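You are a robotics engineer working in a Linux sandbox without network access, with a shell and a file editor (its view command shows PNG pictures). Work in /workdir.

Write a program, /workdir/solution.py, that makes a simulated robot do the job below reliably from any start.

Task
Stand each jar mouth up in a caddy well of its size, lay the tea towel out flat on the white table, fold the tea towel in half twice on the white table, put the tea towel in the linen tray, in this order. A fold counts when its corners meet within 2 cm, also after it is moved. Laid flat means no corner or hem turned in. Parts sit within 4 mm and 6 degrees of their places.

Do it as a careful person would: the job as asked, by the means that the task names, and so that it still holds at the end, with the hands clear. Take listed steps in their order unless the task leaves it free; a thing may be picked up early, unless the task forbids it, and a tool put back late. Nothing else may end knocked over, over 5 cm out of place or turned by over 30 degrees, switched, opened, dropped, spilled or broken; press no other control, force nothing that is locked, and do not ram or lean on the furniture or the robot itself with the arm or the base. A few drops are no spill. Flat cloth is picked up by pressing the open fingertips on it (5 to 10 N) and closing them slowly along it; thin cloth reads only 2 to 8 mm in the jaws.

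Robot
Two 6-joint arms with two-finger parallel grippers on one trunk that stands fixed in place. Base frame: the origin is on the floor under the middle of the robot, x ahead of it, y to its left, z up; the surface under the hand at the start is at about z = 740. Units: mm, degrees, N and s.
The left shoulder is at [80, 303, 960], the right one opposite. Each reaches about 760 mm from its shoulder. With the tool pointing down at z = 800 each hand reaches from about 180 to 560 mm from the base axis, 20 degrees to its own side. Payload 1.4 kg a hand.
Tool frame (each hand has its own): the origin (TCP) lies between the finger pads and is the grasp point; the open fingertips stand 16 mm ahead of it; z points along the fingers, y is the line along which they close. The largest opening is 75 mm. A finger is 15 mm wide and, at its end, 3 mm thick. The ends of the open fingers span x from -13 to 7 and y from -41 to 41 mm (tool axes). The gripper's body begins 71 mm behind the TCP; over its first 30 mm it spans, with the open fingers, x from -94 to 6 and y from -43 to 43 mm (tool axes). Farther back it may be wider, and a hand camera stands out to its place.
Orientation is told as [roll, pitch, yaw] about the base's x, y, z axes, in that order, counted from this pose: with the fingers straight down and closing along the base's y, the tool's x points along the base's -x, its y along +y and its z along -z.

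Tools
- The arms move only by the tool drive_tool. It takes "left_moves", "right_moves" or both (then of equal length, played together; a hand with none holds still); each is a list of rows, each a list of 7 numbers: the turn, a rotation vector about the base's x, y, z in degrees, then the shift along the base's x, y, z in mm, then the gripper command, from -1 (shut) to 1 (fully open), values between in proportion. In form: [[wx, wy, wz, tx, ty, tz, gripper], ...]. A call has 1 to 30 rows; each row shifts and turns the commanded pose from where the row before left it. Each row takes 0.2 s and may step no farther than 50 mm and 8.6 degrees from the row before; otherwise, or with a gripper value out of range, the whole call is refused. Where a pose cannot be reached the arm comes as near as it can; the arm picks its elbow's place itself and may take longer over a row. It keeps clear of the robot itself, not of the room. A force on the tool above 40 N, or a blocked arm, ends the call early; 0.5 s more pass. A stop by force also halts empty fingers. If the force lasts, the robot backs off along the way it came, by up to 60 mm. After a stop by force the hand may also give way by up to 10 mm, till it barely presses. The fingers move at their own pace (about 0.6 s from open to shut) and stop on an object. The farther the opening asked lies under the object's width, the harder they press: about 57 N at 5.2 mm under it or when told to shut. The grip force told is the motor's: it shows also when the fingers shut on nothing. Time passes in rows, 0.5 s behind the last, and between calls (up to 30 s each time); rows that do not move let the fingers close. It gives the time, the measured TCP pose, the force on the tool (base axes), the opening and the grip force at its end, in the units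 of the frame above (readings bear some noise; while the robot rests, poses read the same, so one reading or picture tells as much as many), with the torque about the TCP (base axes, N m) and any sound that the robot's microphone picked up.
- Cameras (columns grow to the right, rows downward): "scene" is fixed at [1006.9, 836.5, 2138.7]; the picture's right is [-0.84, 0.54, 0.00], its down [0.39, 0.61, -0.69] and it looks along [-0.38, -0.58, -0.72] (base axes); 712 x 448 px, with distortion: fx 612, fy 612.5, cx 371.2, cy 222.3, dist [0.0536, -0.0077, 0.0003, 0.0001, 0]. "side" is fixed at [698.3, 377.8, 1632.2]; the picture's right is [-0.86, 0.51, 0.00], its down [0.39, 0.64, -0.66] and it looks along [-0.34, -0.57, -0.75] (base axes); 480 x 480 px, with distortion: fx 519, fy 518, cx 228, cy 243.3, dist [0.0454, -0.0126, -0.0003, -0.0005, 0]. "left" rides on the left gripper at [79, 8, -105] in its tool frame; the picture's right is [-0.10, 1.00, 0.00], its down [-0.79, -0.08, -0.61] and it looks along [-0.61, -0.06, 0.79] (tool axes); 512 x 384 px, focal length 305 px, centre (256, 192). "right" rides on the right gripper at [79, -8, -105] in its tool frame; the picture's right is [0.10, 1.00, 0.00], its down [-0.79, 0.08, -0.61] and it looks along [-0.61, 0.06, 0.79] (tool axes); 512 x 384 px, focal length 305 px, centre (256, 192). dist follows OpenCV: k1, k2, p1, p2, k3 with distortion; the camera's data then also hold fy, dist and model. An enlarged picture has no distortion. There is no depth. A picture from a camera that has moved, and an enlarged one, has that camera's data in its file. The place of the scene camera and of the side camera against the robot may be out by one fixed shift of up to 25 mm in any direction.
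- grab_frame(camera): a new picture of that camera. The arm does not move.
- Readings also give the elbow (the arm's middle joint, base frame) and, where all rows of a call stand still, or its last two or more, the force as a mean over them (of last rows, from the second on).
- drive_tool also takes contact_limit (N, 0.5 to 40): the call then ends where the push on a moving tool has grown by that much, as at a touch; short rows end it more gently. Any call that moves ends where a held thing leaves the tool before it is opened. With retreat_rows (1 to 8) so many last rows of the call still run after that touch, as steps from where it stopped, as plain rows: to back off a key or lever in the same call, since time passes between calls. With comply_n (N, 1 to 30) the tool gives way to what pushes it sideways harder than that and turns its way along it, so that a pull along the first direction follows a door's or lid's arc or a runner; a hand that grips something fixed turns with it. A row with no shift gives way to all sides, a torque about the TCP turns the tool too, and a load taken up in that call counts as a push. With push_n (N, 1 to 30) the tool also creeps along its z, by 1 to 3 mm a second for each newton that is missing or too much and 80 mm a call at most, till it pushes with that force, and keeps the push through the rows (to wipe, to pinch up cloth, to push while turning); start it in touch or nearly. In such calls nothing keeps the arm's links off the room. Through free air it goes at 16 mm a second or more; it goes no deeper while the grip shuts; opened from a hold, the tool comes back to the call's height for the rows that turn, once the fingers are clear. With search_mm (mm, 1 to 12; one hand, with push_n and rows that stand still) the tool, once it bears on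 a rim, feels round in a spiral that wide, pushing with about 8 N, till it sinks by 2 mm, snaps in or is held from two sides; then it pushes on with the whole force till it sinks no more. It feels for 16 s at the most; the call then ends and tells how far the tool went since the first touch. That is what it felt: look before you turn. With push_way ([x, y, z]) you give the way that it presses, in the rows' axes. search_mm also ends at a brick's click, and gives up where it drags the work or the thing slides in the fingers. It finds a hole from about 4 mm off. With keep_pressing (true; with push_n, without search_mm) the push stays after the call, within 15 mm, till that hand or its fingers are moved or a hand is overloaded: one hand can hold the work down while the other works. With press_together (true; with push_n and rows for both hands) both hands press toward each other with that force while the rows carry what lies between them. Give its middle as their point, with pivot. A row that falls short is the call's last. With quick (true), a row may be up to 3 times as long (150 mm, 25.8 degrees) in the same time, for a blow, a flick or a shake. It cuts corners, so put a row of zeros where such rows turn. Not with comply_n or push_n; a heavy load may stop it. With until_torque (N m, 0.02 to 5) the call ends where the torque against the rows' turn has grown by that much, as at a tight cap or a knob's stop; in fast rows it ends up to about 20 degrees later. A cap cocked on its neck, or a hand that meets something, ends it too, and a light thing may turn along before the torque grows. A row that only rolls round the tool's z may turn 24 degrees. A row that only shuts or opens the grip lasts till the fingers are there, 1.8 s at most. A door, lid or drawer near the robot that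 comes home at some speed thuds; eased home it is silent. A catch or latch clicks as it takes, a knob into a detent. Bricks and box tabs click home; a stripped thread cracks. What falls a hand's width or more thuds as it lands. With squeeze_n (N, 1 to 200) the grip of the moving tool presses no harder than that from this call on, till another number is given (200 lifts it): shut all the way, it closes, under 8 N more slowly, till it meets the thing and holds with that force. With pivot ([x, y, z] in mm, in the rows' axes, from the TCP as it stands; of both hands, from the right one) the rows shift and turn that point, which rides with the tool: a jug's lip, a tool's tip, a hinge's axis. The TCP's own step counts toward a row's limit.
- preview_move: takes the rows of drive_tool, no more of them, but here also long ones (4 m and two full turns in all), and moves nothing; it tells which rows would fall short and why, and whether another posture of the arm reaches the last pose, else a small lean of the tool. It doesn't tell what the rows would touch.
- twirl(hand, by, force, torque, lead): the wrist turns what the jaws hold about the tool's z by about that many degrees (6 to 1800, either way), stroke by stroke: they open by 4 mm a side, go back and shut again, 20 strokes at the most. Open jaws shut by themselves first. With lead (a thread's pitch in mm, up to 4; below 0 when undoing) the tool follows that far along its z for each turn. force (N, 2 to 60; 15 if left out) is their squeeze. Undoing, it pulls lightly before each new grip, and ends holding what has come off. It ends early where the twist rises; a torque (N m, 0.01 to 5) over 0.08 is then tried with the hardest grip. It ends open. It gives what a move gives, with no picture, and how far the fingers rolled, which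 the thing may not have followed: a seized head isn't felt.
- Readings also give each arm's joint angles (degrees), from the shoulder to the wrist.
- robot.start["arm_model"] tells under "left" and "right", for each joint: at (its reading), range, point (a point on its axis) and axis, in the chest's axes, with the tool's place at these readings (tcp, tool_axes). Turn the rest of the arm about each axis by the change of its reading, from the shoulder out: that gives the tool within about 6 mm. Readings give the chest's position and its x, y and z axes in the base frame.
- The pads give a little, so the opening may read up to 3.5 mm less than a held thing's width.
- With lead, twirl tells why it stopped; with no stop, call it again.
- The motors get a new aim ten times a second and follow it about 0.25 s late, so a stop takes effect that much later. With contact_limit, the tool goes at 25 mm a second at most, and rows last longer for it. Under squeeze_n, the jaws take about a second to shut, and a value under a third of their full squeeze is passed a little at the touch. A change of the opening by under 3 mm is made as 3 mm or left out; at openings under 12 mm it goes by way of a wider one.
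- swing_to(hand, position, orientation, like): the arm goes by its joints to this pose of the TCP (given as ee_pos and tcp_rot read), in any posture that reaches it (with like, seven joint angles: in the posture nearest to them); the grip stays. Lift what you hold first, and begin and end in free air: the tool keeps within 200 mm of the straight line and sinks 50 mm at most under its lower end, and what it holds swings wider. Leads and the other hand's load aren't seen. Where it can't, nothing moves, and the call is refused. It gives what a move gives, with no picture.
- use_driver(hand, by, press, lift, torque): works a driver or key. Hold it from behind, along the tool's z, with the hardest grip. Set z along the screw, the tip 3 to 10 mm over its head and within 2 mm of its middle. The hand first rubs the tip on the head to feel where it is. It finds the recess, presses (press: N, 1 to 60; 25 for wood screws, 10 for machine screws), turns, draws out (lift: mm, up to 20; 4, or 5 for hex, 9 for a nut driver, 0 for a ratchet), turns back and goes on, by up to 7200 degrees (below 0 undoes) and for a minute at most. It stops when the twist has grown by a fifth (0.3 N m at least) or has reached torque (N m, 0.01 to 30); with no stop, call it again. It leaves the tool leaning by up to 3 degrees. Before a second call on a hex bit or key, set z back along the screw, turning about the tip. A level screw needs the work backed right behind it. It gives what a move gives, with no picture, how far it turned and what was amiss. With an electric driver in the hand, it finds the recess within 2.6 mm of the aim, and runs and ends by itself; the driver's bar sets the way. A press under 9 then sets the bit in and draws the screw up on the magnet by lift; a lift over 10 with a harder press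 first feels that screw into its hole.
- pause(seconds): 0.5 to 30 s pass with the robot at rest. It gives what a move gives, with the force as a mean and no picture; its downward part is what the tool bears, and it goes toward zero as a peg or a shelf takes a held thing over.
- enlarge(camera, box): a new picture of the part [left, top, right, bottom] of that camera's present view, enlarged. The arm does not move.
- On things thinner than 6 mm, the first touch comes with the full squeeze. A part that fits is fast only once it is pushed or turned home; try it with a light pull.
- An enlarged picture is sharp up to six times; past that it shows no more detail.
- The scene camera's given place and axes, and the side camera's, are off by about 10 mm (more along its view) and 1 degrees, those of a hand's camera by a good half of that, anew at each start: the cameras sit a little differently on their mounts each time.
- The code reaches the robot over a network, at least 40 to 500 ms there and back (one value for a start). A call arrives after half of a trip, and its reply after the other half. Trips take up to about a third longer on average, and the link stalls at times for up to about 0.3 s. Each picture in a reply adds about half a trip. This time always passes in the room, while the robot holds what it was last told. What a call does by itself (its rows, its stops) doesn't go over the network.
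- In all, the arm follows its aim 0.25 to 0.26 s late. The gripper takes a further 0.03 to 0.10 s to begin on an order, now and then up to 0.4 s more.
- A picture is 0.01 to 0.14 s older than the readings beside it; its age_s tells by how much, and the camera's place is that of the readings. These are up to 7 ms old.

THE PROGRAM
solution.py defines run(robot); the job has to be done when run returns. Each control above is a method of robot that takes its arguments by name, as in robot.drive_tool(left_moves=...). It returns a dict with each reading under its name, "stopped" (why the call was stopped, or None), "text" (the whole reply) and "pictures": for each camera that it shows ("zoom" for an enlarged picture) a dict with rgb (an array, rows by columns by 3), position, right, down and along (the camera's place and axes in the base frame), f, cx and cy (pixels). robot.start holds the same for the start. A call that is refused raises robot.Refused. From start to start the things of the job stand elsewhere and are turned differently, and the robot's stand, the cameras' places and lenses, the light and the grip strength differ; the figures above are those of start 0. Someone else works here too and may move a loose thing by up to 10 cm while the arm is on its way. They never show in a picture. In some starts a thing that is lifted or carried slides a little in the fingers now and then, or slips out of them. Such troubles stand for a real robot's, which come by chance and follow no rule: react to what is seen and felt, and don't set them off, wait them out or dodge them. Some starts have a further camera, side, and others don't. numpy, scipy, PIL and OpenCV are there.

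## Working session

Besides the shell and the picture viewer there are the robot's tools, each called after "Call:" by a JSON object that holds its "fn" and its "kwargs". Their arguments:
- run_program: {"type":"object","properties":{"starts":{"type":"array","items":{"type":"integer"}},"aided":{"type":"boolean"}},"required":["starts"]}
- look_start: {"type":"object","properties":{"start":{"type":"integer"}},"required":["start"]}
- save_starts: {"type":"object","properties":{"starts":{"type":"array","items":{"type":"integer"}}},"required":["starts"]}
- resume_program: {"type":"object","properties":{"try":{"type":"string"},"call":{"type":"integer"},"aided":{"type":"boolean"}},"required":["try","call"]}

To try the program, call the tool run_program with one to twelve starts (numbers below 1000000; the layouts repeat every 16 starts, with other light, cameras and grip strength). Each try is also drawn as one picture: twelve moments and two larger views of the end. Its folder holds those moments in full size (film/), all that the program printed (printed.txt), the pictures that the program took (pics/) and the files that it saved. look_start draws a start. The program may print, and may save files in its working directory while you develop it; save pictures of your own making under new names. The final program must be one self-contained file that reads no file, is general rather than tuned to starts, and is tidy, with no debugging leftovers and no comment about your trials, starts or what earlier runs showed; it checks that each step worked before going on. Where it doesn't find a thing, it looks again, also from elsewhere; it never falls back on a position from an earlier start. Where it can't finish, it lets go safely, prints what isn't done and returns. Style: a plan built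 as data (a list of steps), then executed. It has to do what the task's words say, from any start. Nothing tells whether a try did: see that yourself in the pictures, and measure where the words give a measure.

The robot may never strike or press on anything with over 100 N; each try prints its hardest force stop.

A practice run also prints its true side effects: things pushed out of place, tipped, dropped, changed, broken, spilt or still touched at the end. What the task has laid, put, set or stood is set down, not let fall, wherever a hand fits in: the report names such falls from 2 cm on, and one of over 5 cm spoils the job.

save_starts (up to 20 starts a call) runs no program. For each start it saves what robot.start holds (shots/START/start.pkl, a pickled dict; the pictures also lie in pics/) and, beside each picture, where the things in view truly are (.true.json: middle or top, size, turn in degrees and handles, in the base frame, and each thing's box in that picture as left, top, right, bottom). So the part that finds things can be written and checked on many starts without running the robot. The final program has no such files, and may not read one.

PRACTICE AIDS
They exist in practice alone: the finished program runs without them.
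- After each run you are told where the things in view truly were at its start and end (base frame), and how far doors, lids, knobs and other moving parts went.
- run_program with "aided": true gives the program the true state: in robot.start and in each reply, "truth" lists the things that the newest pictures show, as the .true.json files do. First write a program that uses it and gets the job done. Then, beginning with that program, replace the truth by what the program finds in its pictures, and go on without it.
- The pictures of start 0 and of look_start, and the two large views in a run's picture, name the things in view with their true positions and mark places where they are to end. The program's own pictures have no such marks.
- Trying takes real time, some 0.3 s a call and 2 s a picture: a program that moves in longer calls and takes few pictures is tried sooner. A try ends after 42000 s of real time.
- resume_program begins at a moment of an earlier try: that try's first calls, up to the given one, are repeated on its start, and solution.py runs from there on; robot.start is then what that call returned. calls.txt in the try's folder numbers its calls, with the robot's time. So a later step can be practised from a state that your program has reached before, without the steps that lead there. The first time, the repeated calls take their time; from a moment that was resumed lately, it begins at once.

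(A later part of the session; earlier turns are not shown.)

Call:
{"fn": "run_program", "kwargs": {"starts": [0,1,2,3,4,5,6,11,13,15,10,8], "aided": true}}

```text
start 0: the program ran to its end; ended at 167 s after 109 calls; force stops 0; side effects: none; picture: runs/006_start0/film.png
truly, at the start (base frame, mm): jar caddy middle [533.0, -22.0, 757.0], turned -138.0 degrees; small washed jar middle [554.0, -207.0, 773.0], turned -109.0 degrees; small washed jar middle [418.0, -56.0, 773.0], turned -148.0 degrees; large washed jar middle [567.0, -358.0, 787.0], turned -147.0 degrees; large washed jar middle [333.0, -165.0, 787.0], turned -139.0 degrees; tea towel middle [337.0, -373.0, 763.0], its own corners [[355.0, -356.0, 741.0], [214.0, -416.0, 763.0], [297.0, -378.0, 802.0], [461.0, -342.0, 741.0]], 23% lying open; linen tray middle [26.0, -528.0, 752.0], turned -135.0 degrees
truly, at the end (base frame, mm): jar caddy middle [533.0, -22.0, 757.0], turned -138.0 degrees; small washed jar middle [554.0, -207.0, 773.0], turned -109.0 degrees; small washed jar middle [418.0, -56.0, 773.0], turned -148.0 degrees; large washed jar middle [567.0, -358.0, 787.0], turned -147.0 degrees; large washed jar middle [333.0, -165.0, 787.0], turned -139.0 degrees; tea towel middle [337.0, -373.0, 763.0], its own corners [[355.0, -356.0, 741.0], [214.0, -416.0, 763.0], [297.0, -378.0, 802.0], [461.0, -342.0, 741.0]], 23% lying open; white table top [323.0, -373.0, 740.0], turned 45.0 degrees; linen tray middle [26.0, -528.0, 752.0], turned -135.0 degrees

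start 1: the program ran to its end; ended at 157 s after 107 calls; force stops 0; side effects: none; picture: runs/006_start1/film.png
truly, at the start (base frame, mm): jar caddy middle [563.0, 397.0, 757.0], turned -108.0 degrees; small washed jar middle [315.0, 358.0, 773.0], turned 122.0 degrees; small washed jar middle [332.0, 94.0, 773.0], turned -70.0 degrees; large washed jar middle [498.0, 188.0, 787.0], turned 0.0 degrees; large washed jar middle [415.0, 139.0, 787.0], turned -31.0 degrees; tea towel middle [500.0, -30.0, 761.0], its own corners [[495.0, -18.0, 745.0], [471.0, -165.0, 755.0], [515.0, -67.0, 799.0], [549.0, 115.0, 741.0]], 24% lying open; white table top [542.0, -35.0, 740.0], turned 90.0 degrees; tray top [442.0, -355.0, 744.0], turned -90.0 degrees; linen tray middle [442.0, -355.0, 752.0], turned -90.0 degrees
truly, at the end (base frame, mm): jar caddy middle [563.0, 397.0, 757.0], turned -108.0 degrees; small washed jar middle [315.0, 358.0, 773.0], turned 122.0 degrees; small washed jar middle [332.0, 94.0, 773.0], turned -70.0 degrees; large washed jar middle [498.0, 188.0, 787.0], turned 0.0 degrees; large washed jar middle [415.0, 139.0, 787.0], turned -31.0 degrees; tea towel middle [500.0, -30.0, 761.0], its own corners [[495.0, -18.0, 745.0], [471.0, -165.0, 755.0], [515.0, -67.0, 799.0], [549.0, 115.0, 741.0]], 24% lying open; white table top [542.0, -35.0, 740.0], turned 90.0 degrees; tray top [442.0, -355.0, 744.0], turned -90.0 degrees; linen tray middle [442.0, -355.0, 752.0], turned -90.0 degrees

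start 2: the program ran to its end; ended at 190 s after 102 calls; force stops 0; side effects: none; picture: runs/006_start2/film.png
truly, at the start (base frame, mm): jar caddy middle [388.0, 342.0, 757.0], turned 92.0 degrees; small washed jar middle [615.0, 170.0, 773.0], turned -111.0 degrees; small washed jar middle [284.0, 156.0, 773.0], turned 18.0 degrees; large washed jar middle [714.0, 223.0, 787.0], turned -6.0 degrees; large washed jar middle [373.0, 167.0, 787.0], turned 144.0 degrees; tea towel middle [504.0, -32.0, 761.0], its own corners [[509.0, 8.0, 741.0], [428.0, -138.0, 760.0], [465.0, -54.0, 798.0], [590.0, 75.0, 741.0]], 24% lying open; white table top [492.0, -35.0, 740.0], turned 90.0 degrees; tray top [392.0, -355.0, 744.0], turned -90.0 degrees; linen tray middle [392.0, -355.0, 752.0], turned -90.0 degrees
truly, at the end (base frame, mm): jar caddy middle [388.0, 342.0, 757.0], turned 92.0 degrees; small washed jar middle [615.0, 170.0, 773.0], turned -111.0 degrees; small washed jar middle [284.0, 156.0, 773.0], turned 18.0 degrees; large washed jar middle [714.0, 223.0, 787.0], turned -6.0 degrees; large washed jar middle [373.0, 167.0, 787.0], turned 144.0 degrees; tea towel middle [504.0, -32.0, 761.0], its own corners [[509.0, 8.0, 741.0], [428.0, -138.0, 760.0], [465.0, -54.0, 798.0], [590.0, 75.0, 741.0]], 24% lying open; white table top [492.0, -35.0, 740.0], turned 90.0 degrees; tray top [392.0, -355.0, 744.0], turned -90.0 degrees; linen tray middle [392.0, -355.0, 752.0], turned -90.0 degrees

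start 3: the program ran to its end; ended at 157 s after 101 calls; force stops 0; side effects: none; picture: runs/006_start3/film.png
truly, at the start (base frame, mm): jar caddy middle [454.0, 357.0, 757.0], turned 86.0 degrees; small washed jar middle [707.0, 265.0, 773.0], turned -151.0 degrees; small washed jar middle [464.0, 206.0, 773.0], turned -142.0 degrees; large washed jar middle [567.0, 248.0, 787.0], turned -90.0 degrees; large washed jar middle [391.0, 79.0, 787.0], turned -74.0 degrees; tea towel middle [543.0, -67.0, 764.0], its own corners [[541.0, -45.0, 741.0], [496.0, -157.0, 764.0], [516.0, -87.0, 823.0], [559.0, 83.0, 741.0]], 22% lying open; white table top [542.0, -35.0, 740.0], turned 90.0 degrees; tray top [442.0, -355.0, 744.0], turned -90.0 degrees; linen tray middle [442.0, -355.0, 752.0], turned -90.0 degrees
truly, at the end (base frame, mm): jar caddy middle [454.0, 357.0, 757.0], turned 86.0 degrees; small washed jar middle [707.0, 265.0, 773.0], turned -151.0 degrees; small washed jar middle [464.0, 206.0, 773.0], turned -142.0 degrees; large washed jar middle [567.0, 248.0, 787.0], turned -90.0 degrees; large washed jar middle [391.0, 79.0, 787.0], turned -74.0 degrees; tea towel middle [543.0, -67.0, 764.0], its own corners [[541.0, -45.0, 741.0], [496.0, -157.0, 764.0], [516.0, -87.0, 823.0], [559.0, 83.0, 741.0]], 22% lying open; white table top [542.0, -35.0, 740.0], turned 90.0 degrees; tray top [442.0, -355.0, 744.0], turned -90.0 degrees; linen tray middle [442.0, -355.0, 752.0], turned -90.0 degrees

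start 4: the program ran to its end; ended at 162 s after 103 calls; force stops 0; side effects: none; picture: runs/006_start4/film.png
truly, at the start (base frame, mm): jar caddy middle [452.0, 300.0, 757.0], turned -90.0 degrees; small washed jar middle [565.0, 141.0, 773.0], turned -70.0 degrees; small washed jar middle [347.0, 211.0, 773.0], turned -120.0 degrees; large washed jar middle [668.0, 85.0, 787.0], turned -152.0 degrees; large washed jar middle [395.0, 97.0, 787.0], turned 73.0 degrees; tea towel middle [509.0, -115.0, 758.0], its own corners [[502.0, -95.0, 743.0], [425.0, -222.0, 767.0], [550.0, -180.0, 765.0], [556.0, 28.0, 741.0]], 27% lying open; white table top [542.0, -85.0, 740.0], turned 90.0 degrees; tray top [442.0, -405.0, 744.0], turned -90.0 degrees
truly, at the end (base frame, mm): jar caddy middle [452.0, 300.0, 757.0], turned -90.0 degrees; small washed jar middle [565.0, 141.0, 773.0], turned -70.0 degrees; small washed jar middle [347.0, 211.0, 773.0], turned -120.0 degrees; large washed jar middle [668.0, 85.0, 787.0], turned -152.0 degrees; large washed jar middle [395.0, 97.0, 787.0], turned 73.0 degrees; tea towel middle [509.0, -115.0, 758.0], its own corners [[502.0, -95.0, 743.0], [425.0, -222.0, 767.0], [550.0, -180.0, 765.0], [556.0, 28.0, 741.0]], 27% lying open; white table top [542.0, -85.0, 740.0], turned 90.0 degrees; tray top [442.0, -405.0, 744.0], turned -90.0 degrees; linen tray middle [442.0, -405.0, 752.0], turned -90.0 degrees

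start 5: the program ran to its end; ended at 170 s after 105 calls; force stops 0; side effects: none; picture: runs/006_start5/film.png
truly, at the start (base frame, mm): jar caddy middle [436.0, 262.0, 757.0], turned -91.0 degrees; small washed jar middle [424.0, 127.0, 773.0], turned -80.0 degrees; small washed jar middle [323.0, 125.0, 773.0], turned -49.0 degrees; large washed jar middle [650.0, 43.0, 787.0], turned -61.0 degrees; large washed jar middle [344.0, 44.0, 787.0], turned -17.0 degrees; tea towel middle [447.0, -171.0, 760.0], its own corners [[466.0, -151.0, 741.0], [368.0, -294.0, 755.0], [400.0, -192.0, 792.0], [543.0, -88.0, 741.0]], 24% lying open; white table top [492.0, -135.0, 740.0], turned 90.0 degrees; tray top [392.0, -455.0, 744.0], turned -90.0 degrees; linen tray middle [392.0, -455.0, 752.0], turned -90.0 degrees
truly, at the end (base frame, mm): jar caddy middle [436.0, 262.0, 757.0], turned -91.0 degrees; small washed jar middle [424.0, 127.0, 773.0], turned -80.0 degrees; small washed jar middle [323.0, 125.0, 773.0], turned -49.0 degrees; large washed jar middle [650.0, 43.0, 787.0], turned -61.0 degrees; large washed jar middle [344.0, 44.0, 787.0], turned -17.0 degrees; tea towel middle [447.0, -171.0, 760.0], its own corners [[466.0, -151.0, 741.0], [368.0, -294.0, 755.0], [400.0, -192.0, 792.0], [543.0, -88.0, 741.0]], 24% lying open; white table top [492.0, -135.0, 740.0], turned 90.0 degrees; tray top [392.0, -455.0, 744.0], turned -90.0 degrees; linen tray middle [392.0, -455.0, 752.0], turned -90.0 degrees

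start 6: the program ran to its end; ended at 182 s after 107 calls; force stops 0; side effects: none; picture: runs/006_start6/film.png
truly, at the start (base frame, mm): jar caddy middle [455.0, 346.0, 757.0], turned 117.0 degrees; small washed jar middle [626.0, 186.0, 773.0], turned -54.0 degrees; small washed jar middle [253.0, 321.0, 773.0], turned -150.0 degrees; large washed jar middle [604.0, 61.0, 787.0], turned -59.0 degrees; large washed jar middle [440.0, 172.0, 787.0], turned -38.0 degrees; tea towel middle [485.0, -101.0, 760.0], its own corners [[476.0, -88.0, 741.0], [487.0, -232.0, 765.0], [465.0, -139.0, 780.0], [490.0, 55.0, 741.0]], 24% lying open; white table top [492.0, -85.0, 740.0], turned 90.0 degrees; tray top [392.0, -405.0, 744.0], turned -90.0 degrees; linen tray middle [392.0, -405.0, 752.0], turned -90.0 degrees
truly, at the end (base frame, mm): jar caddy middle [455.0, 346.0, 757.0], turned 117.0 degrees; small washed jar middle [626.0, 186.0, 773.0], turned -54.0 degrees; small washed jar middle [253.0, 321.0, 773.0], turned -150.0 degrees; large washed jar middle [604.0, 61.0, 787.0], turned -59.0 degrees; large washed jar middle [440.0, 172.0, 787.0], turned -38.0 degrees; tea towel middle [485.0, -101.0, 760.0], its own corners [[476.0, -88.0, 741.0], [487.0, -232.0, 765.0], [465.0, -139.0, 780.0], [490.0, 55.0, 741.0]], 24% lying open; white table top [492.0, -85.0, 740.0], turned 90.0 degrees; tray top [392.0, -405.0, 744.0], turned -90.0 degrees; linen tray middle [392.0, -405.0, 752.0], turned -90.0 degrees

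start 11: the program ran to its end; ended at 192 s after 137 calls; force stops 0; side effects: none; picture: runs/006_start11/film.png
truly, at the start (base frame, mm): jar caddy middle [423.0, 720.0, 757.0], turned -101.0 degrees; small washed jar middle [590.0, 592.0, 773.0], turned 44.0 degrees; small washed jar middle [389.0, 367.0, 773.0], turned 124.0 degrees; large washed jar middle [483.0, 574.0, 787.0], turned -19.0 degrees; large washed jar middle [337.0, 562.0, 787.0], turned -5.0 degrees; tea towel middle [476.0, 243.0, 761.0], its own corners [[476.0, 262.0, 741.0], [484.0, 99.0, 770.0], [439.0, 230.0, 796.0], [493.0, 400.0, 742.0]], 25% lying open; white table top [542.0, 265.0, 740.0], turned 90.0 degrees; tray top [442.0, -55.0, 744.0], turned -90.0 degrees; linen tray middle [442.0, -55.0, 752.0], turned -90.0 degrees
truly, at the end (base frame, mm): jar caddy middle [423.0, 720.0, 757.0], turned -101.0 degrees; small washed jar middle [590.0, 592.0, 773.0], turned 44.0 degrees; small washed jar middle [389.0, 367.0, 773.0], turned 124.0 degrees; large washed jar middle [483.0, 574.0, 787.0], turned -19.0 degrees; large washed jar middle [337.0, 562.0, 787.0], turned -5.0 degrees; tea towel middle [476.0, 243.0, 761.0], its own corners [[476.0, 262.0, 741.0], [484.0, 99.0, 770.0], [439.0, 230.0, 796.0], [493.0, 400.0, 742.0]], 25% lying open; white table top [542.0, 265.0, 740.0], turned 90.0 degrees; tray top [442.0, -55.0, 744.0], turned -90.0 degrees

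start 13: the program ran to its end; ended at 142 s after 109 calls; force stops 0; side effects: none; picture: runs/006_start13/film.png
truly, at the start (base frame, mm): jar caddy middle [608.0, -57.0, 757.0], turned -145.0 degrees; small washed jar middle [547.0, -184.0, 773.0], turned 82.0 degrees; small washed jar middle [411.0, -172.0, 773.0], turned -52.0 degrees; large washed jar middle [427.0, -33.0, 787.0], turned 143.0 degrees; large washed jar middle [275.0, -242.0, 787.0], turned -14.0 degrees; tea towel middle [332.0, -340.0, 761.0], its own corners [[343.0, -320.0, 741.0], [201.0, -398.0, 766.0], [316.0, -359.0, 786.0], [453.0, -282.0, 741.0]], 24% lying open; white table top [358.0, -408.0, 740.0], turned 45.0 degrees; tray top [61.0, -564.0, 744.0], turned -135.0 degrees; linen tray middle [61.0, -564.0, 752.0], turned -135.0 degrees
truly, at the end (base frame, mm): jar caddy middle [608.0, -57.0, 757.0], turned -145.0 degrees; small washed jar middle [547.0, -184.0, 773.0], turned 82.0 degrees; small washed jar middle [411.0, -172.0, 773.0], turned -52.0 degrees; large washed jar middle [427.0, -33.0, 787.0], turned 143.0 degrees; large washed jar middle [275.0, -242.0, 787.0], turned -14.0 degrees; tea towel middle [332.0, -340.0, 761.0], its own corners [[343.0, -320.0, 741.0], [201.0, -398.0, 766.0], [316.0, -359.0, 786.0], [453.0, -282.0, 741.0]], 24% lying open; white table top [358.0, -408.0, 740.0], turned 45.0 degrees; tray top [61.0, -564.0, 744.0], turned -135.0 degrees; linen tray middle [61.0, -564.0, 752.0], turned -135.0 degrees

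start 15: the program ran to its end; ended at 165 s after 111 calls; force stops 0; side effects: none; picture: runs/006_start15/film.png
truly, at the start (base frame, mm): jar caddy middle [320.0, 333.0, 757.0], turned 52.0 degrees; small washed jar middle [307.0, 114.0, 773.0], turned -156.0 degrees; small washed jar middle [216.0, 122.0, 773.0], turned 5.0 degrees; large washed jar middle [560.0, 179.0, 787.0], turned 70.0 degrees; large washed jar middle [233.0, 26.0, 787.0], turned 142.0 degrees; tea towel middle [350.0, -144.0, 759.0], its own corners [[339.0, -132.0, 744.0], [276.0, -260.0, 759.0], [318.0, -159.0, 792.0], [438.0, -34.0, 741.0]], 26% lying open; white table top [392.0, -135.0, 740.0], turned 90.0 degrees; tray top [292.0, -455.0, 744.0], turned -90.0 degrees; linen tray middle [292.0, -455.0, 752.0], turned -90.0 degrees
truly, at the end (base frame, mm): jar caddy middle [320.0, 333.0, 757.0], turned 52.0 degrees; small washed jar middle [307.0, 114.0, 773.0], turned -156.0 degrees; large washed jar middle [560.0, 179.0, 787.0], turned 70.0 degrees; large washed jar middle [233.0, 26.0, 787.0], turned 142.0 degrees; tea towel middle [350.0, -144.0, 759.0], its own corners [[339.0, -132.0, 744.0], [276.0, -260.0, 759.0], [318.0, -159.0, 792.0], [438.0, -34.0, 741.0]], 26% lying open; white table top [392.0, -135.0, 740.0], turned 90.0 degrees; tray top [292.0, -455.0, 744.0], turned -90.0 degrees; linen tray middle [292.0, -455.0, 752.0], turned -90.0 degrees

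start 10: the program ran to its end; ended at 148 s after 107 calls; force stops 0; side effects: none; picture: runs/006_start10/film.png
truly, at the start (base frame, mm): jar caddy middle [369.0, 406.0, 757.0], turned -54.0 degrees; small washed jar middle [363.0, 144.0, 773.0], turned 136.0 degrees; small washed jar middle [292.0, 236.0, 773.0], turned -9.0 degrees; large washed jar middle [615.0, 221.0, 787.0], turned -83.0 degrees; large washed jar middle [274.0, 146.0, 787.0], turned -16.0 degrees; tea towel middle [481.0, -52.0, 760.0], its own corners [[504.0, -45.0, 741.0], [428.0, -164.0, 746.0], [460.0, -77.0, 789.0], [547.0, 46.0, 742.0]], 22% lying open; white table top [492.0, -35.0, 740.0], turned 90.0 degrees; tray top [392.0, -355.0, 744.0], turned -90.0 degrees; linen tray middle [392.0, -355.0, 752.0], turned -90.0 degrees
truly, at the end (base frame, mm): jar caddy middle [369.0, 406.0, 757.0], turned -54.0 degrees; small washed jar middle [363.0, 144.0, 773.0], turned 136.0 degrees; small washed jar middle [292.0, 236.0, 773.0], turned -9.0 degrees; large washed jar middle [615.0, 221.0, 787.0], turned -83.0 degrees; large washed jar middle [274.0, 146.0, 787.0], turned -16.0 degrees; tea towel middle [481.0, -52.0, 760.0], its own corners [[504.0, -45.0, 741.0], [428.0, -164.0, 746.0], [460.0, -77.0, 789.0], [547.0, 46.0, 742.0]], 22% lying open; white table top [492.0, -35.0, 740.0], turned 90.0 degrees; tray top [392.0, -355.0, 744.0], turned -90.0 degrees; linen tray middle [392.0, -355.0, 752.0], turned -90.0 degrees

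start 8: the program ran to its end; ended at 205 s after 127 calls; force stops 0; side effects: none; picture: runs/006_start8/film.png
truly, at the start (base frame, mm): jar caddy middle [425.0, 351.0, 757.0], turned -107.0 degrees; small washed jar middle [497.0, 137.0, 773.0], turned -172.0 degrees; small washed jar middle [636.0, 160.0, 773.0], turned 138.0 degrees; large washed jar middle [287.0, 123.0, 787.0], turned -147.0 degrees; large washed jar middle [386.0, 136.0, 787.0], turned 37.0 degrees; tea towel middle [384.0, -96.0, 760.0], its own corners [[383.0, -91.0, 741.0], [334.0, -211.0, 765.0], [375.0, -130.0, 787.0], [427.0, 15.0, 743.0]], 25% lying open; white table top [492.0, -85.0, 740.0], turned 90.0 degrees; tray top [392.0, -405.0, 744.0], turned -90.0 degrees; linen tray middle [392.0, -405.0, 752.0], turned -90.0 degrees
truly, at the end (base frame, mm): jar caddy middle [425.0, 351.0, 757.0], turned -107.0 degrees; small washed jar middle [497.0, 137.0, 773.0], turned -172.0 degrees; small washed jar middle [636.0, 160.0, 773.0], turned 138.0 degrees; large washed jar middle [287.0, 123.0, 787.0], turned -147.0 degrees; large washed jar middle [386.0, 136.0, 787.0], turned 37.0 degrees; tea towel middle [384.0, -96.0, 760.0], its own corners [[383.0, -91.0, 741.0], [334.0, -211.0, 765.0], [375.0, -130.0, 787.0], [427.0, 15.0, 743.0]], 25% lying open; white table top [492.0, -85.0, 740.0], turned 90.0 degrees; tray top [392.0, -405.0, 744.0], turned -90.0 degrees; linen tray middle [392.0, -405.0, 752.0], turned -90.0 degrees
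```

```bash
cd /workdir; for n in 0 1 2 3 4 5 6 8 10 11 13 15; do echo "== $n"; grep -v "follow\|settle\|sight_caddy" runs/006_start$n/out.txt | tr '\n' ' ' | sed 's/\[\([0-9]* [0-9]*s r\)/\n[\1/g' | cut -c1-210; echo; grep sight_caddy runs/006_start$n/out.txt | tail -1; grep -c "sight_caddy (False" runs/006_start$n/out.txt; done
```

```text
== 0

[45 81s r217 c7] left [ 0.48  1.04 -0.    1.7  -2.49  4.06] [-3.36  3.47 -6.63] [-0.15  0.47 -0.17] [[166.88 163.  ]  [336.71 148.33]] 
[45 81s r217 c7] right [ 0.05 -0.46 -0.06  1.24 -2.67 -2.34] [-5.91  0.91  3.46] [0.45 0.5  0.16] [[169.91 157.21]  [343.27 171.22]] 
[45 81s r217 c7] {'name': 'jar caddy', 'centre': [533.0, -22.0, 757.0], 'size': [80.0, 286.0, 34.0], 'yaw': -138.0, 'tilt': 0, 'foot_top_z': [740.0, 774.0]} 
[109 167s r419 c8] END maxrss 142 

[45 81s r217 c7] sight_caddy (True, 'side', 1185, array([526.36, -10.67, -47.6 ]), np.float64(1.19))
3
== 1

[37 67s r178 c6] left [-0.54 -0.69  0.21 -0.5  -2.83  1.69] [ 0.39  1.43 -4.67] [-0.   -0.17 -0.02] [[169.58 169.34]  [337.09 154.86]] 
[37 67s r178 c6] right [ 0.22 -0.21 -1.03 -0.06  0.6  -0.19] [-3.43  3.09  3.67] [ 0.45  0.42 -0.18] [[165.56 161.17]  [335.33 176.66]] 
[37 67s r178 c6] {'name': 'jar caddy', 'centre': [563.0, 397.0, 757.0], 'size': [80.0, 286.0, 34.0], 'yaw': -108.0, 'tilt': 0, 'foot_top_z': [740.0, 774.0]} 
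[107 157s r394 c7] END maxrss 140 

[37 67s r178 c6] sight_caddy (True, 'side', 1062, array([563.43, 404.81, -18.38]), np.float64(1.02))
0
== 2

[45 97s r248 c6] left [ 1.54 -0.11 -0.55  0.52  1.32 -2.83] [ 0.21  3.51 -6.91] [ 0.42  0.05 -0.17] [[169.7  165.76]  [332.45 152.84]] 
[45 97s r248 c6] right [ 0.3  -0.42 -0.02 -1.32  0.08 -2.83] [-0.73  4.84 -5.68] [ 0.07  0.26 -0.16] [[163.61 154.18]  [326.75 168.53]] 
[45 97s r248 c6] {'name': 'jar caddy', 'centre': [388.0, 342.0, 757.0], 'size': [80.0, 286.0, 34.0], 'yaw': 92.0, 'tilt': 0, 'foot_top_z': [740.0, 774.0]} 
[102 190s r460 c7] END maxrss 140 

[45 97s r248 c6] sight_caddy (False, 'side', 2156, array([386.87, 345.66, 183.12]), np.float64(1.04))
6
== 3

[40 86s r216 c6] left [ 1.26 -1.04  0.73  0.83  1.25 -1.85] [  2.04   4.27 -12.63] [0.14 0.36 0.16] [[170.81 165.93]  [326.03 152.75]] 
[40 86s r216 c6] right [-0.18 -0.07 -1.7  -0.47 -0.7  -0.56] [-1.44  6.61 -1.29] [ 0.99  0.23 -0.19] [[162.84 156.92]  [328.12 173.02]] 
[40 86s r216 c6] {'name': 'jar caddy', 'centre': [454.0, 357.0, 757.0], 'size': [80.0, 286.0, 34.0], 'yaw': 86.0, 'tilt': 0, 'foot_top_z': [740.0, 774.0]} 
[101 157s r386 c7] END maxrss 137 

[40 86s r216 c6] sight_caddy (True, 'side', 1216, array([448.1 , 359.01, 177.43]), np.float64(1.22))
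0
== 4

[42 86s r220 c6] left [ 0.77 -1.    1.15 -0.78 -0.21 -1.92] [ 0.55 -6.04  0.17] [0.56 0.53 0.04] [[184.08 176.05]  [358.82 160.93]] 
[42 86s r220 c6] right [-0.61  0.18  0.56 -0.64  1.15 -8.99] [-6.27 -5.42  0.06] [-0.5  -0.26  0.2 ] [[182.23 150.29]  [349.45 163.34]] 
[42 86s r220 c6] {'name': 'jar caddy', 'centre': [452.0, 300.0, 757.0], 'size': [80.0, 286.0, 34.0], 'yaw': -90.0, 'tilt': 0, 'foot_top_z': [740.0, 774.0]} 
[103 162s r398 c7] END maxrss 138 

[42 86s r220 c6] sight_caddy (True, 'side', 1103, array([448.75, 306.3 ,   1.15]), np.float64(1.27))
1
== 5

[44 89s r228 c6] left [-0.57 -1.43  0.85 -4.53  1.28 -0.88] [  7.75   4.3  -12.69] [-0.07  0.22 -0.15] [[171.18 174.86]  [328.17 162.59]] 
[44 89s r228 c6] right [-1.96  0.22 -0.5   1.39  1.23 -1.46] [ 0.88 -2.22 -0.69] [0.12 0.37 0.23] [[178.65 166.13]  [342.68 178.06]] 
[44 89s r228 c6] {'name': 'jar caddy', 'centre': [436.0, 262.0, 757.0], 'size': [80.0, 286.0, 34.0], 'yaw': -91.0, 'tilt': 0, 'foot_top_z': [740.0, 774.0]} 
[105 170s r414 c7] END maxrss 137 

[44 89s r228 c6] sight_caddy (True, 'side', 2862, array([450.66, 253.19,  -2.65]), np.float64(1.07))
3
== 6

[35 76s r197 c6] left [ 1.67 -0.67  0.65  1.08  1.29  0.57] [-7.66 -3.63  3.53] [-0.05  0.08 -0.11] [[171.76 162.52]  [353.68 146.23]] 
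[35 76s r197 c6] right [ 1.69 -0.92  1.22 -3.56  0.86 -2.25] [-6.1   0.36 -1.34] [ 0.99  0.02 -0.11] [[175.45 147.99]  [347.86 164.51]] 
[35 76s r197 c6] {'name': 'jar caddy', 'centre': [455.0, 346.0, 757.0], 'size': [80.0, 286.0, 34.0], 'yaw': 117.0, 'tilt': 0, 'foot_top_z': [740.0, 774.0]} 
[107 182s r463 c7] END maxrss 140 

[35 76s r197 c6] sight_caddy (True, 'side', 1514, array([ 446.7 ,  354.14, -151.05]), np.float64(1.2))
0
== 8

[59 119s r287 c8] left [ 2.8  -1.35  1.24  1.53  2.02 -5.85] [-1.46  1.47  5.12] [ 0.57 -0.02 -0.24] [[167.35 173.37]  [344.85 159.7 ]] 
[59 119s r287 c8] right [ 1.63 -1.   -0.84 -0.11  0.63 -0.12] [-7.09  1.24 -0.64] [ 0.42 -0.09 -0.05] [[168.99 146.56]  [342.09 162.32]] 
[59 119s r287 c8] {'name': 'jar caddy', 'centre': [425.0, 351.0, 757.0], 'size': [80.0, 286.0, 34.0], 'yaw': -107.0, 'tilt': 0, 'foot_top_z': [740.0, 774.0]} 
[127 205s r474 c9] END maxrss 142 

[59 119s r287 c8] sight_caddy (True, 'side', 1219, array([410.88, 357.49, -15.51]), np.float64(1.28))
10
== 10

[44 71s r181 c7] left [ 1.17 -0.44  1.06  1.43 -2.68  4.85] [-5.34 -1.38 -3.83] [0.39 0.58 0.03] [[171.16 162.51]  [345.5  148.14]] 
[44 71s r181 c7] right [ 2.97 -0.09 -0.57 -3.52  0.5   0.77] [-6.06 -0.16  1.32] [-0.03 -0.05 -0.05] [[170.5  149.51]  [345.18 165.08]] 
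[44 71s r181 c7] {'name': 'jar caddy', 'centre': [369.0, 406.0, 757.0], 'size': [80.0, 286.0, 34.0], 'yaw': -54.0, 'tilt': 0, 'foot_top_z': [740.0, 774.0]} 
[107 148s r359 c8] END maxrss 137 

[44 71s r181 c7] sight_caddy (True, 'side', 2124, array([351.72, 422.38,  38.97]), np.float64(1.23))
4
== 11

[69 112s r294 c8] left [ 0.73  0.15 -0.39 -0.74  2.25  0.31] [-9.44  2.29  5.25] [-0.14  0.5  -0.23] [[157.27 166.41]  [339.24 152.62]] 
[69 112s r294 c8] right [-1.44  0.47  0.9   1.23  0.22 -3.55] [ -0.2   -3.06 -10.6 ] [0.48 0.02 0.28] [[186.3  151.62]  [342.18 163.95]] 
[69 112s r294 c8] {'name': 'jar caddy', 'centre': [423.0, 720.0, 757.0], 'size': [80.0, 286.0, 34.0], 'yaw': -101.0, 'tilt': 0, 'foot_top_z': [740.0, 774.0]} 
[137 192s r505 c9] END maxrss 142 

[69 112s r294 c8] sight_caddy (True, 'side', 1969, array([428.83, 719.98, -11.16]), np.float64(1.01))
12
== 13

[47 71s r191 c7] left [-5.1  -0.94  0.27 -4.01 -4.49 -1.74] [-9.51  2.24  4.74] [0.77 0.53 0.29] [[164.54 166.62]  [343.6  150.94]] 
[47 71s r191 c7] right [-1.82  0.75 -0.89  4.83  1.84  0.1 ] [-7.21  4.17 -7.51] [ 0.24  0.72 -0.13] [[166.96 142.84]  [329.81 157.79]] 
[47 71s r191 c7] {'name': 'jar caddy', 'centre': [608.0, -57.0, 757.0], 'size': [80.0, 286.0, 34.0], 'yaw': -145.0, 'tilt': 0, 'foot_top_z': [740.0, 774.0]} 
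[109 142s r362 c8] END maxrss 140 

[47 71s r191 c7] sight_caddy (True, 'side', 2262, array([606.27, -77.87, -57.57]), np.float64(1.29))
3
== 15

[43 84s r212 c6] left [ 0.91 -0.52  0.41 -0.36  1.98 -0.21] [-0.03  2.99 -6.47] [-0.04  0.05 -0.19] [[166.7  167.31]  [332.69 154.43]] 
[43 84s r212 c6] right [-0.32 -1.09 -0.31  0.46  0.7  -2.04] [-8.94  1.74  2.02] [0.16 0.36 0.05] [[166.31 148.59]  [341.18 163.11]] 
[43 84s r212 c6] {'name': 'jar caddy', 'centre': [320.0, 333.0, 757.0], 'size': [80.0, 286.0, 34.0], 'yaw': 52.0, 'tilt': 0, 'foot_top_z': [740.0, 774.0]} 
[111 165s r416 c7] END maxrss 138 

[43 84s r212 c6] sight_caddy (False, 'side', 2869, array([319.78, 330.12, 141.74]), np.float64(1.36))
5
```

```bash
cd /workdir; for n in 2 8 11; do echo "== $n"; grep "sight_caddy" runs/006_start$n/out.txt | sed 's/np.float64//; s/array//; s/sight_caddy//' | cut -c1-110; done; for n in 0 2 5 8 13; do echo "== $n";  grep "settle" runs/006_start$n/out.txt | cut -d']' -f2 | tr '\n' ' '; done; grep follow runs/006_start8/out.txt | sed 's/np.float64//; s/array//g' | awk 'NR%3==0' | cut -c1-170
```

```text
== 2
[2 2s r6 c1]  (False, 'left', 305, None, (0.0))
[4 6s r16 c1]  (False, 'right', 305, None, (0.0))
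[6 9s r23 c1]  (False, 'left', 305, None, (0.0))
[8 13s r29 c1]  (True, 'right', 305, ([410.92, 336.64, 181.15]), (0.24))
[12 22s r50 c2]  (True, 'right', 518, ([390.38, 348.85, 182.65]), (0.42))
[15 28s r65 c2]  (False, 'right', 709, ([390.38, 348.85, 182.65]), (0.42))
[18 35s r81 c2]  (True, 'right', 808, ([394.73, 344.39, 181.92]), (0.57))
[21 42s r104 c3]  (True, 'right', 736, ([392.5 , 346.49, 182.37]), (0.63))
[24 50s r125 c3]  (True, 'right', 669, ([393.74, 345.98, 182.35]), (0.7))
[27 54s r136 c3]  (True, 'right', 854, ([393.87, 344.27, 182.25]), (0.78))
[30 67s r170 c4]  (True, 'left', 305, ([384.35, 350.37, 183.31]), (0.88))
[33 76s r191 c4]  (True, 'left', 305, ([385.3 , 349.7 , 183.22]), (0.83))
[36 81s r203 c5]  (True, 'left', 739, ([386.01, 348.93, 183.18]), (0.81))
[38 87s r217 c5]  (True, 'left', 305, ([384.87, 348.02, 183.32]), (0.84))
[40 92s r227 c6]  (True, 'left', 305, ([384.48, 347.57, 183.37]), (0.85))
[42 97s r240 c6]  (True, 'scene', 1342, ([386.85, 345.68, 183.12]), (1.08))
[43 97s r243 c6]  (True, 'scene', 2274, ([386.87, 345.66, 183.12]), (1.04))
[44 97s r246 c6]  (False, 'side', 1285, ([386.87, 345.66, 183.12]), (1.04))
[45 97s r248 c6]  (False, 'side', 2156, ([386.87, 345.66, 183.12]), (1.04))
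== 8
[2 2s r5 c1]  (False, 'left', 305, None, (0.0))
[4 5s r15 c1]  (False, 'right', 305, None, (0.0))
[6 8s r21 c1]  (False, 'left', 305, None, (0.0))
[8 10s r29 c1]  (True, 'right', 305, ([422.15, 351.06, -17.02]), (0.09))
[12 19s r48 c2]  (True, 'right', 654, ([425.82, 333.02, -22.44]), (1.67))
[18 42s r98 c2]  (True, 'right', 506, ([422.35, 341.17, -23.61]), (1.8))
[22 50s r118 c2]  (True, 'right', 594, ([415.65, 347.24, -18.54]), (1.84))
[26 59s r140 c3]  (True, 'right', 830, ([427.91, 348.47, -17.65]), (1.58))
[29 66s r156 c3]  (True, 'right', 650, ([429.71, 349.07, -17.8 ]), (1.46))
[32 76s r176 c4]  (True, 'left', 305, ([425.29, 354.19, -16.96]), (1.35))
[34 82s r191 c4]  (False, 'left', 305, ([425.29, 354.19, -16.96]), (1.35))
[36 85s r197 c4]  (True, 'left', 305, ([415.76, 358.94, -16.16]), (1.3))
[38 90s r209 c5]  (False, 'left', 305, ([415.76, 358.94, -16.16]), (1.3))
[40 92s r215 c5]  (False, 'left', 305, ([415.76, 358.94, -16.16]), (1.3))
[42 95s r223 c5]  (False, 'left', 305, ([415.76, 358.94, -16.16]), (1.3))
[44 98s r230 c5]  (False, 'left', 305, ([415.76, 358.94, -16.16]), (1.3))
[46 101s r236 c6]  (False, 'left', 305, ([415.76, 358.94, -16.16]), (1.3))
[48 103s r242 c6]  (False, 'left', 305, ([415.76, 358.94, -16.16]), (1.3))
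[50 106s r249 c6]  (True, 'left', 305, ([413.74, 358.51, -15.8 ]), (1.29))
[52 110s r260 c7]  (True, 'left', 305, ([415.86, 356.06, -15.85]), (1.25))
[54 115s r271 c7]  (True, 'left', 305, ([416.2 , 355.91, -15.88]), (1.23))
[56 119s r280 c7]  (True, 'scene', 1725, ([410.5 , 358.02, -15.4 ]), (1.38))
[57 119s r282 c8]  (True, 'scene', 2780, ([410.56, 357.91, -15.43]), (1.34))
[58 119s r285 c8]  (True, 'side', 709, ([410.77, 357.66, -15.48]), (1.3))
[59 119s r287 c8]  (True, 'side', 1219, ([410.88, 357.49, -15.51]), (1.28))
== 11
[2 3s r6 c1]  (False, 'left', 305, None, (0.0))
[4 6s r15 c1]  (False, 'right', 305, None, (0.0))
[6 8s r22 c1]  (False, 'left', 305, None, (0.0))
[8 11s r27 c1]  (False, 'right', 305, None, (0.0))
[10 14s r35 c1]  (True, 'left', 305, ([412.6 , 716.75,  -9.82]), (0.06))
[14 23s r53 c2]  (True, 'left', 437, ([427.24, 715.7 , -11.63]), (0.32))
[16 27s r62 c2]  (True, 'left', 305, ([425.71, 715.39, -11.43]), (0.34))
[18 32s r78 c2]  (True, 'left', 305, ([425.35, 714.67, -11.25]), (0.62))
[21 35s r88 c3]  (True, 'left', 718, ([426.43, 714.55, -11.26]), (0.63))
[24 38s r96 c3]  (True, 'left', 804, ([426.41, 714.89, -11.24]), (0.68))
[28 49s r126 c4]  (False, 'right', 1061, ([431.52, 713.82, -11.48]), (1.08))
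[31 52s r135 c4]  (True, 'right', 867, ([427.9 , 717.33, -10.99]), (1.02))
[34 60s r152 c4]  (True, 'right', 802, ([425.62, 719.51, -10.66]), (1.01))
[37 63s r166 c5]  (True, 'right', 907, ([435.61, 712.31, -12.13]), (1.08))
[41 71s r184 c5]  (True, 'right', 1147, ([430.9 , 716.88, -11.45]), (1.16))
[46 90s r227 c5]  (False, 'right', 1219, ([430.9 , 716.88, -11.45]), (1.16))
[49 93s r237 c6]  (False, 'right', 1099, ([430.9 , 716.88, -11.45]), (1.16))
[52 96s r244 c6]  (False, 'right', 1238, ([430.9 , 716.88, -11.45]), (1.16))
[55 98s r250 c6]  (False, 'right', 1131, ([430.9 , 716.88, -11.45]), (1.16))
[58 100s r257 c7]  (False, 'right', 1173, ([430.9 , 716.88, -11.45]), (1.16))
[61 103s r264 c7]  (False, 'right', 1136, ([430.9 , 716.88, -11.45]), (1.16))
[64 105s r272 c7]  (False, 'right', 1104, ([430.9 , 716.88, -11.45]), (1.16))
[66 112s r289 c8]  (True, 'scene', 887, ([428.69, 720.09, -11.15]), (1.11))
[67 112s r291 c8]  (True, 'scene', 1419, ([428.78, 720.05, -11.16]), (1.07))
[68 112s r292 c8]  (True, 'side', 1194, ([429.17, 719.79, -11.2 ]), (1.04))
[69 112s r294 c8]  (True, 'side', 1969, ([428.83, 719.98, -11.16]), (1.01))
== 0
 settle 2 [-0.12 -0.13 -0.62  settle 4 [-0.39 -0.45 -0.07  settle 5 [ 0.47 -1.36 -2.02  settle 3 [-0.03  0.36 -0.04  settle 5 [-0.54  0.27  1.19  settle 3 [-0.04 -0.17  0.2   settle 5 [-0.1   0.08 -1.41  settle 5 [-1.28 -1.53  1.32  settle 5 [-1.09  1.05 -1.02  settle 5 [-0.87  0.57  0.25 == 2
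 settle 2 [ 0.14 -0.13  0.04  settle 5 [ 0.75  1.02 -0.39  settle 2 [0.03 0.51 0.04  settle 5 [ 0.45 -0.31  0.12  settle 5 [ 0.82  0.15 -0.27  settle 2 [-0.39 -0.07  0.26  settle 5 [ 0.12 -0.22 -1.02  settle 2 [-0.07  0.2  -0.26  settle 2 [ 0.19 -0.26 -0.37  settle 5 [ 0.1  -0.36 -0.48 == 5
 settle 3 [0.26 0.11 0.53  settle 5 [-0.09 -1.11  0.05  settle 4 [ 0.14  0.06 -0.42  settle 3 [-0.4   0.07 -0.56  settle 5 [-1.65 -1.48  0.09  settle 2 [ 0.28 -0.02  0.32  settle 5 [ 0.83  0.37 -1.8   settle 3 [-0.31  0.04  0.21  settle 4 [0.19 0.42 0.05  settle 5 [0.06 0.9  0.23 == 8
 settle 5 [ 2.11  0.8  -1.    settle 5 [2.71 2.08 0.1   settle 5 [1.22 0.   2.2   settle 5 [ 1.06 -0.46  2.12  settle 5 [ 4.52 -0.05  1.99  settle 5 [ 1.22 -0.16 -0.56  settle 5 [-0.24 -1.22 -0.91  settle 1 [ 0.49  0.01 -0.08  settle 5 [-1.89 -2.21  1.66  settle 5 [-0.57  0.85 -0.74 == 13
 settle 2 [ 0.58 -0.14  0.03  settle 5 [2.75 2.91 1.42  settle 5 [1.67 1.15 1.74  settle 5 [-1.29  0.61 -0.05  settle 5 [ 2.71 -1.69  0.46  settle 3 [ 0.45 -0.12  0.36  settle 2 [-0.54  0.19  0.43  settle 5 [-0.14 -0.85 -0.88  settle 2 [ 0.29  0.33 -0.17  settle 5 [-0.22  0.2  -1.07 [5 8s r20 c1] follow [('left', ([ 0.15, -0.66,  0.16,  0.59, -0.27, -0.34]), (4.0), ([0.99, 0.9 , 0.95, 1.06, 1.  , 1.07]))]
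[10 19s r46 c1] follow [('right', ([ 177.13,  -21.92,   -2.69, -115.6 ,   63.65, -181.33]), (14.7), ([1.2 , 0.99, 0.99, 1.05, 1.1 , 1.1 ]))]
[24 59s r137 c3] follow [('right', ([ 0.65, -0.41,  0.84, -0.44,  0.8 , -0.71]), (2.7), ([1.19, 0.81, 0.94, 1.06, 1.01, 0.95]))]
[31 76s r175 c4] follow [('left', ([-0.21,  0.09, -0.46,  0.18,  0.05,  0.01]), (2.4), ([1.15, 0.92, 1.04, 1.  , 1.01, 1.07]))]
[37 90s r207 c5] follow [('left', ([-0.07,  0.25, -0.34, -0.27,  0.  ,  0.02]), (2.8), ([1.1 , 0.87, 0.95, 0.91, 1.04, 0.96]))]
[43 98s r229 c5] follow [('left', ([-0.2 , -0.24, -0.02, -0.17, -0.07, -0.2 ]), (1.1), ([1.09, 0.89, 0.96, 0.89, 0.95, 0.91]))]
[49 106s r247 c6] follow [('left', ([-0.31, -5.71,  3.56,  2.23,  1.79, -7.13]), (26.7), ([0.98, 0.94, 1.1 , 0.89, 1.03, 0.88]))]
[55 119s r279 c7] follow [('left', ([ 0.96, -5.45,  3.53,  1.24,  1.57, -4.27]), (22.9), ([1.07, 0.93, 1.  , 1.07, 0.92, 0.95]))]
[66 129s r307 c8] follow [('left', ([-5.91, -0.5 ,  1.6 , -0.69, -1.92, -9.44]), (25.2), ([1.42, 0.92, 0.99, 0.97, 0.92, 1.27]))]
[75 139s r331 c9] follow [('left', ([-4.29,  1.67,  0.08, -2.62, -1.04, -8.93]), (23.4), ([1.56, 0.92, 0.99, 0.97, 0.92, 1.39]))]
[90 156s r369 c9] follow [('left', ([-4.29,  0.68,  0.61, -1.08, -1.37, -8.87]), (19.2), ([1.56, 0.92, 1.08, 0.97, 0.92, 1.39]))]
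[99 170s r399 c9] follow [('right', ([ 0.53,  0.14,  0.08,  0.15, -0.11,  1.44]), (3.6), ([1.14, 0.66, 1.  , 1.09, 1.08, 0.94]))]
[105 178s r414 c9] follow [('right', ([-0.3 , -0.22, -0.06, -0.1 ,  0.29,  0.02]), (2.3), ([0.94, 0.66, 1.  , 1.09, 1.08, 0.94]))]
[116 190s r442 c9] follow [('right', ([ 0.1 , -0.21,  0.13, -0.32,  0.04, -0.08]), (0.8), ([0.94, 0.66, 1.02, 1.09, 1.08, 0.94]))]
```

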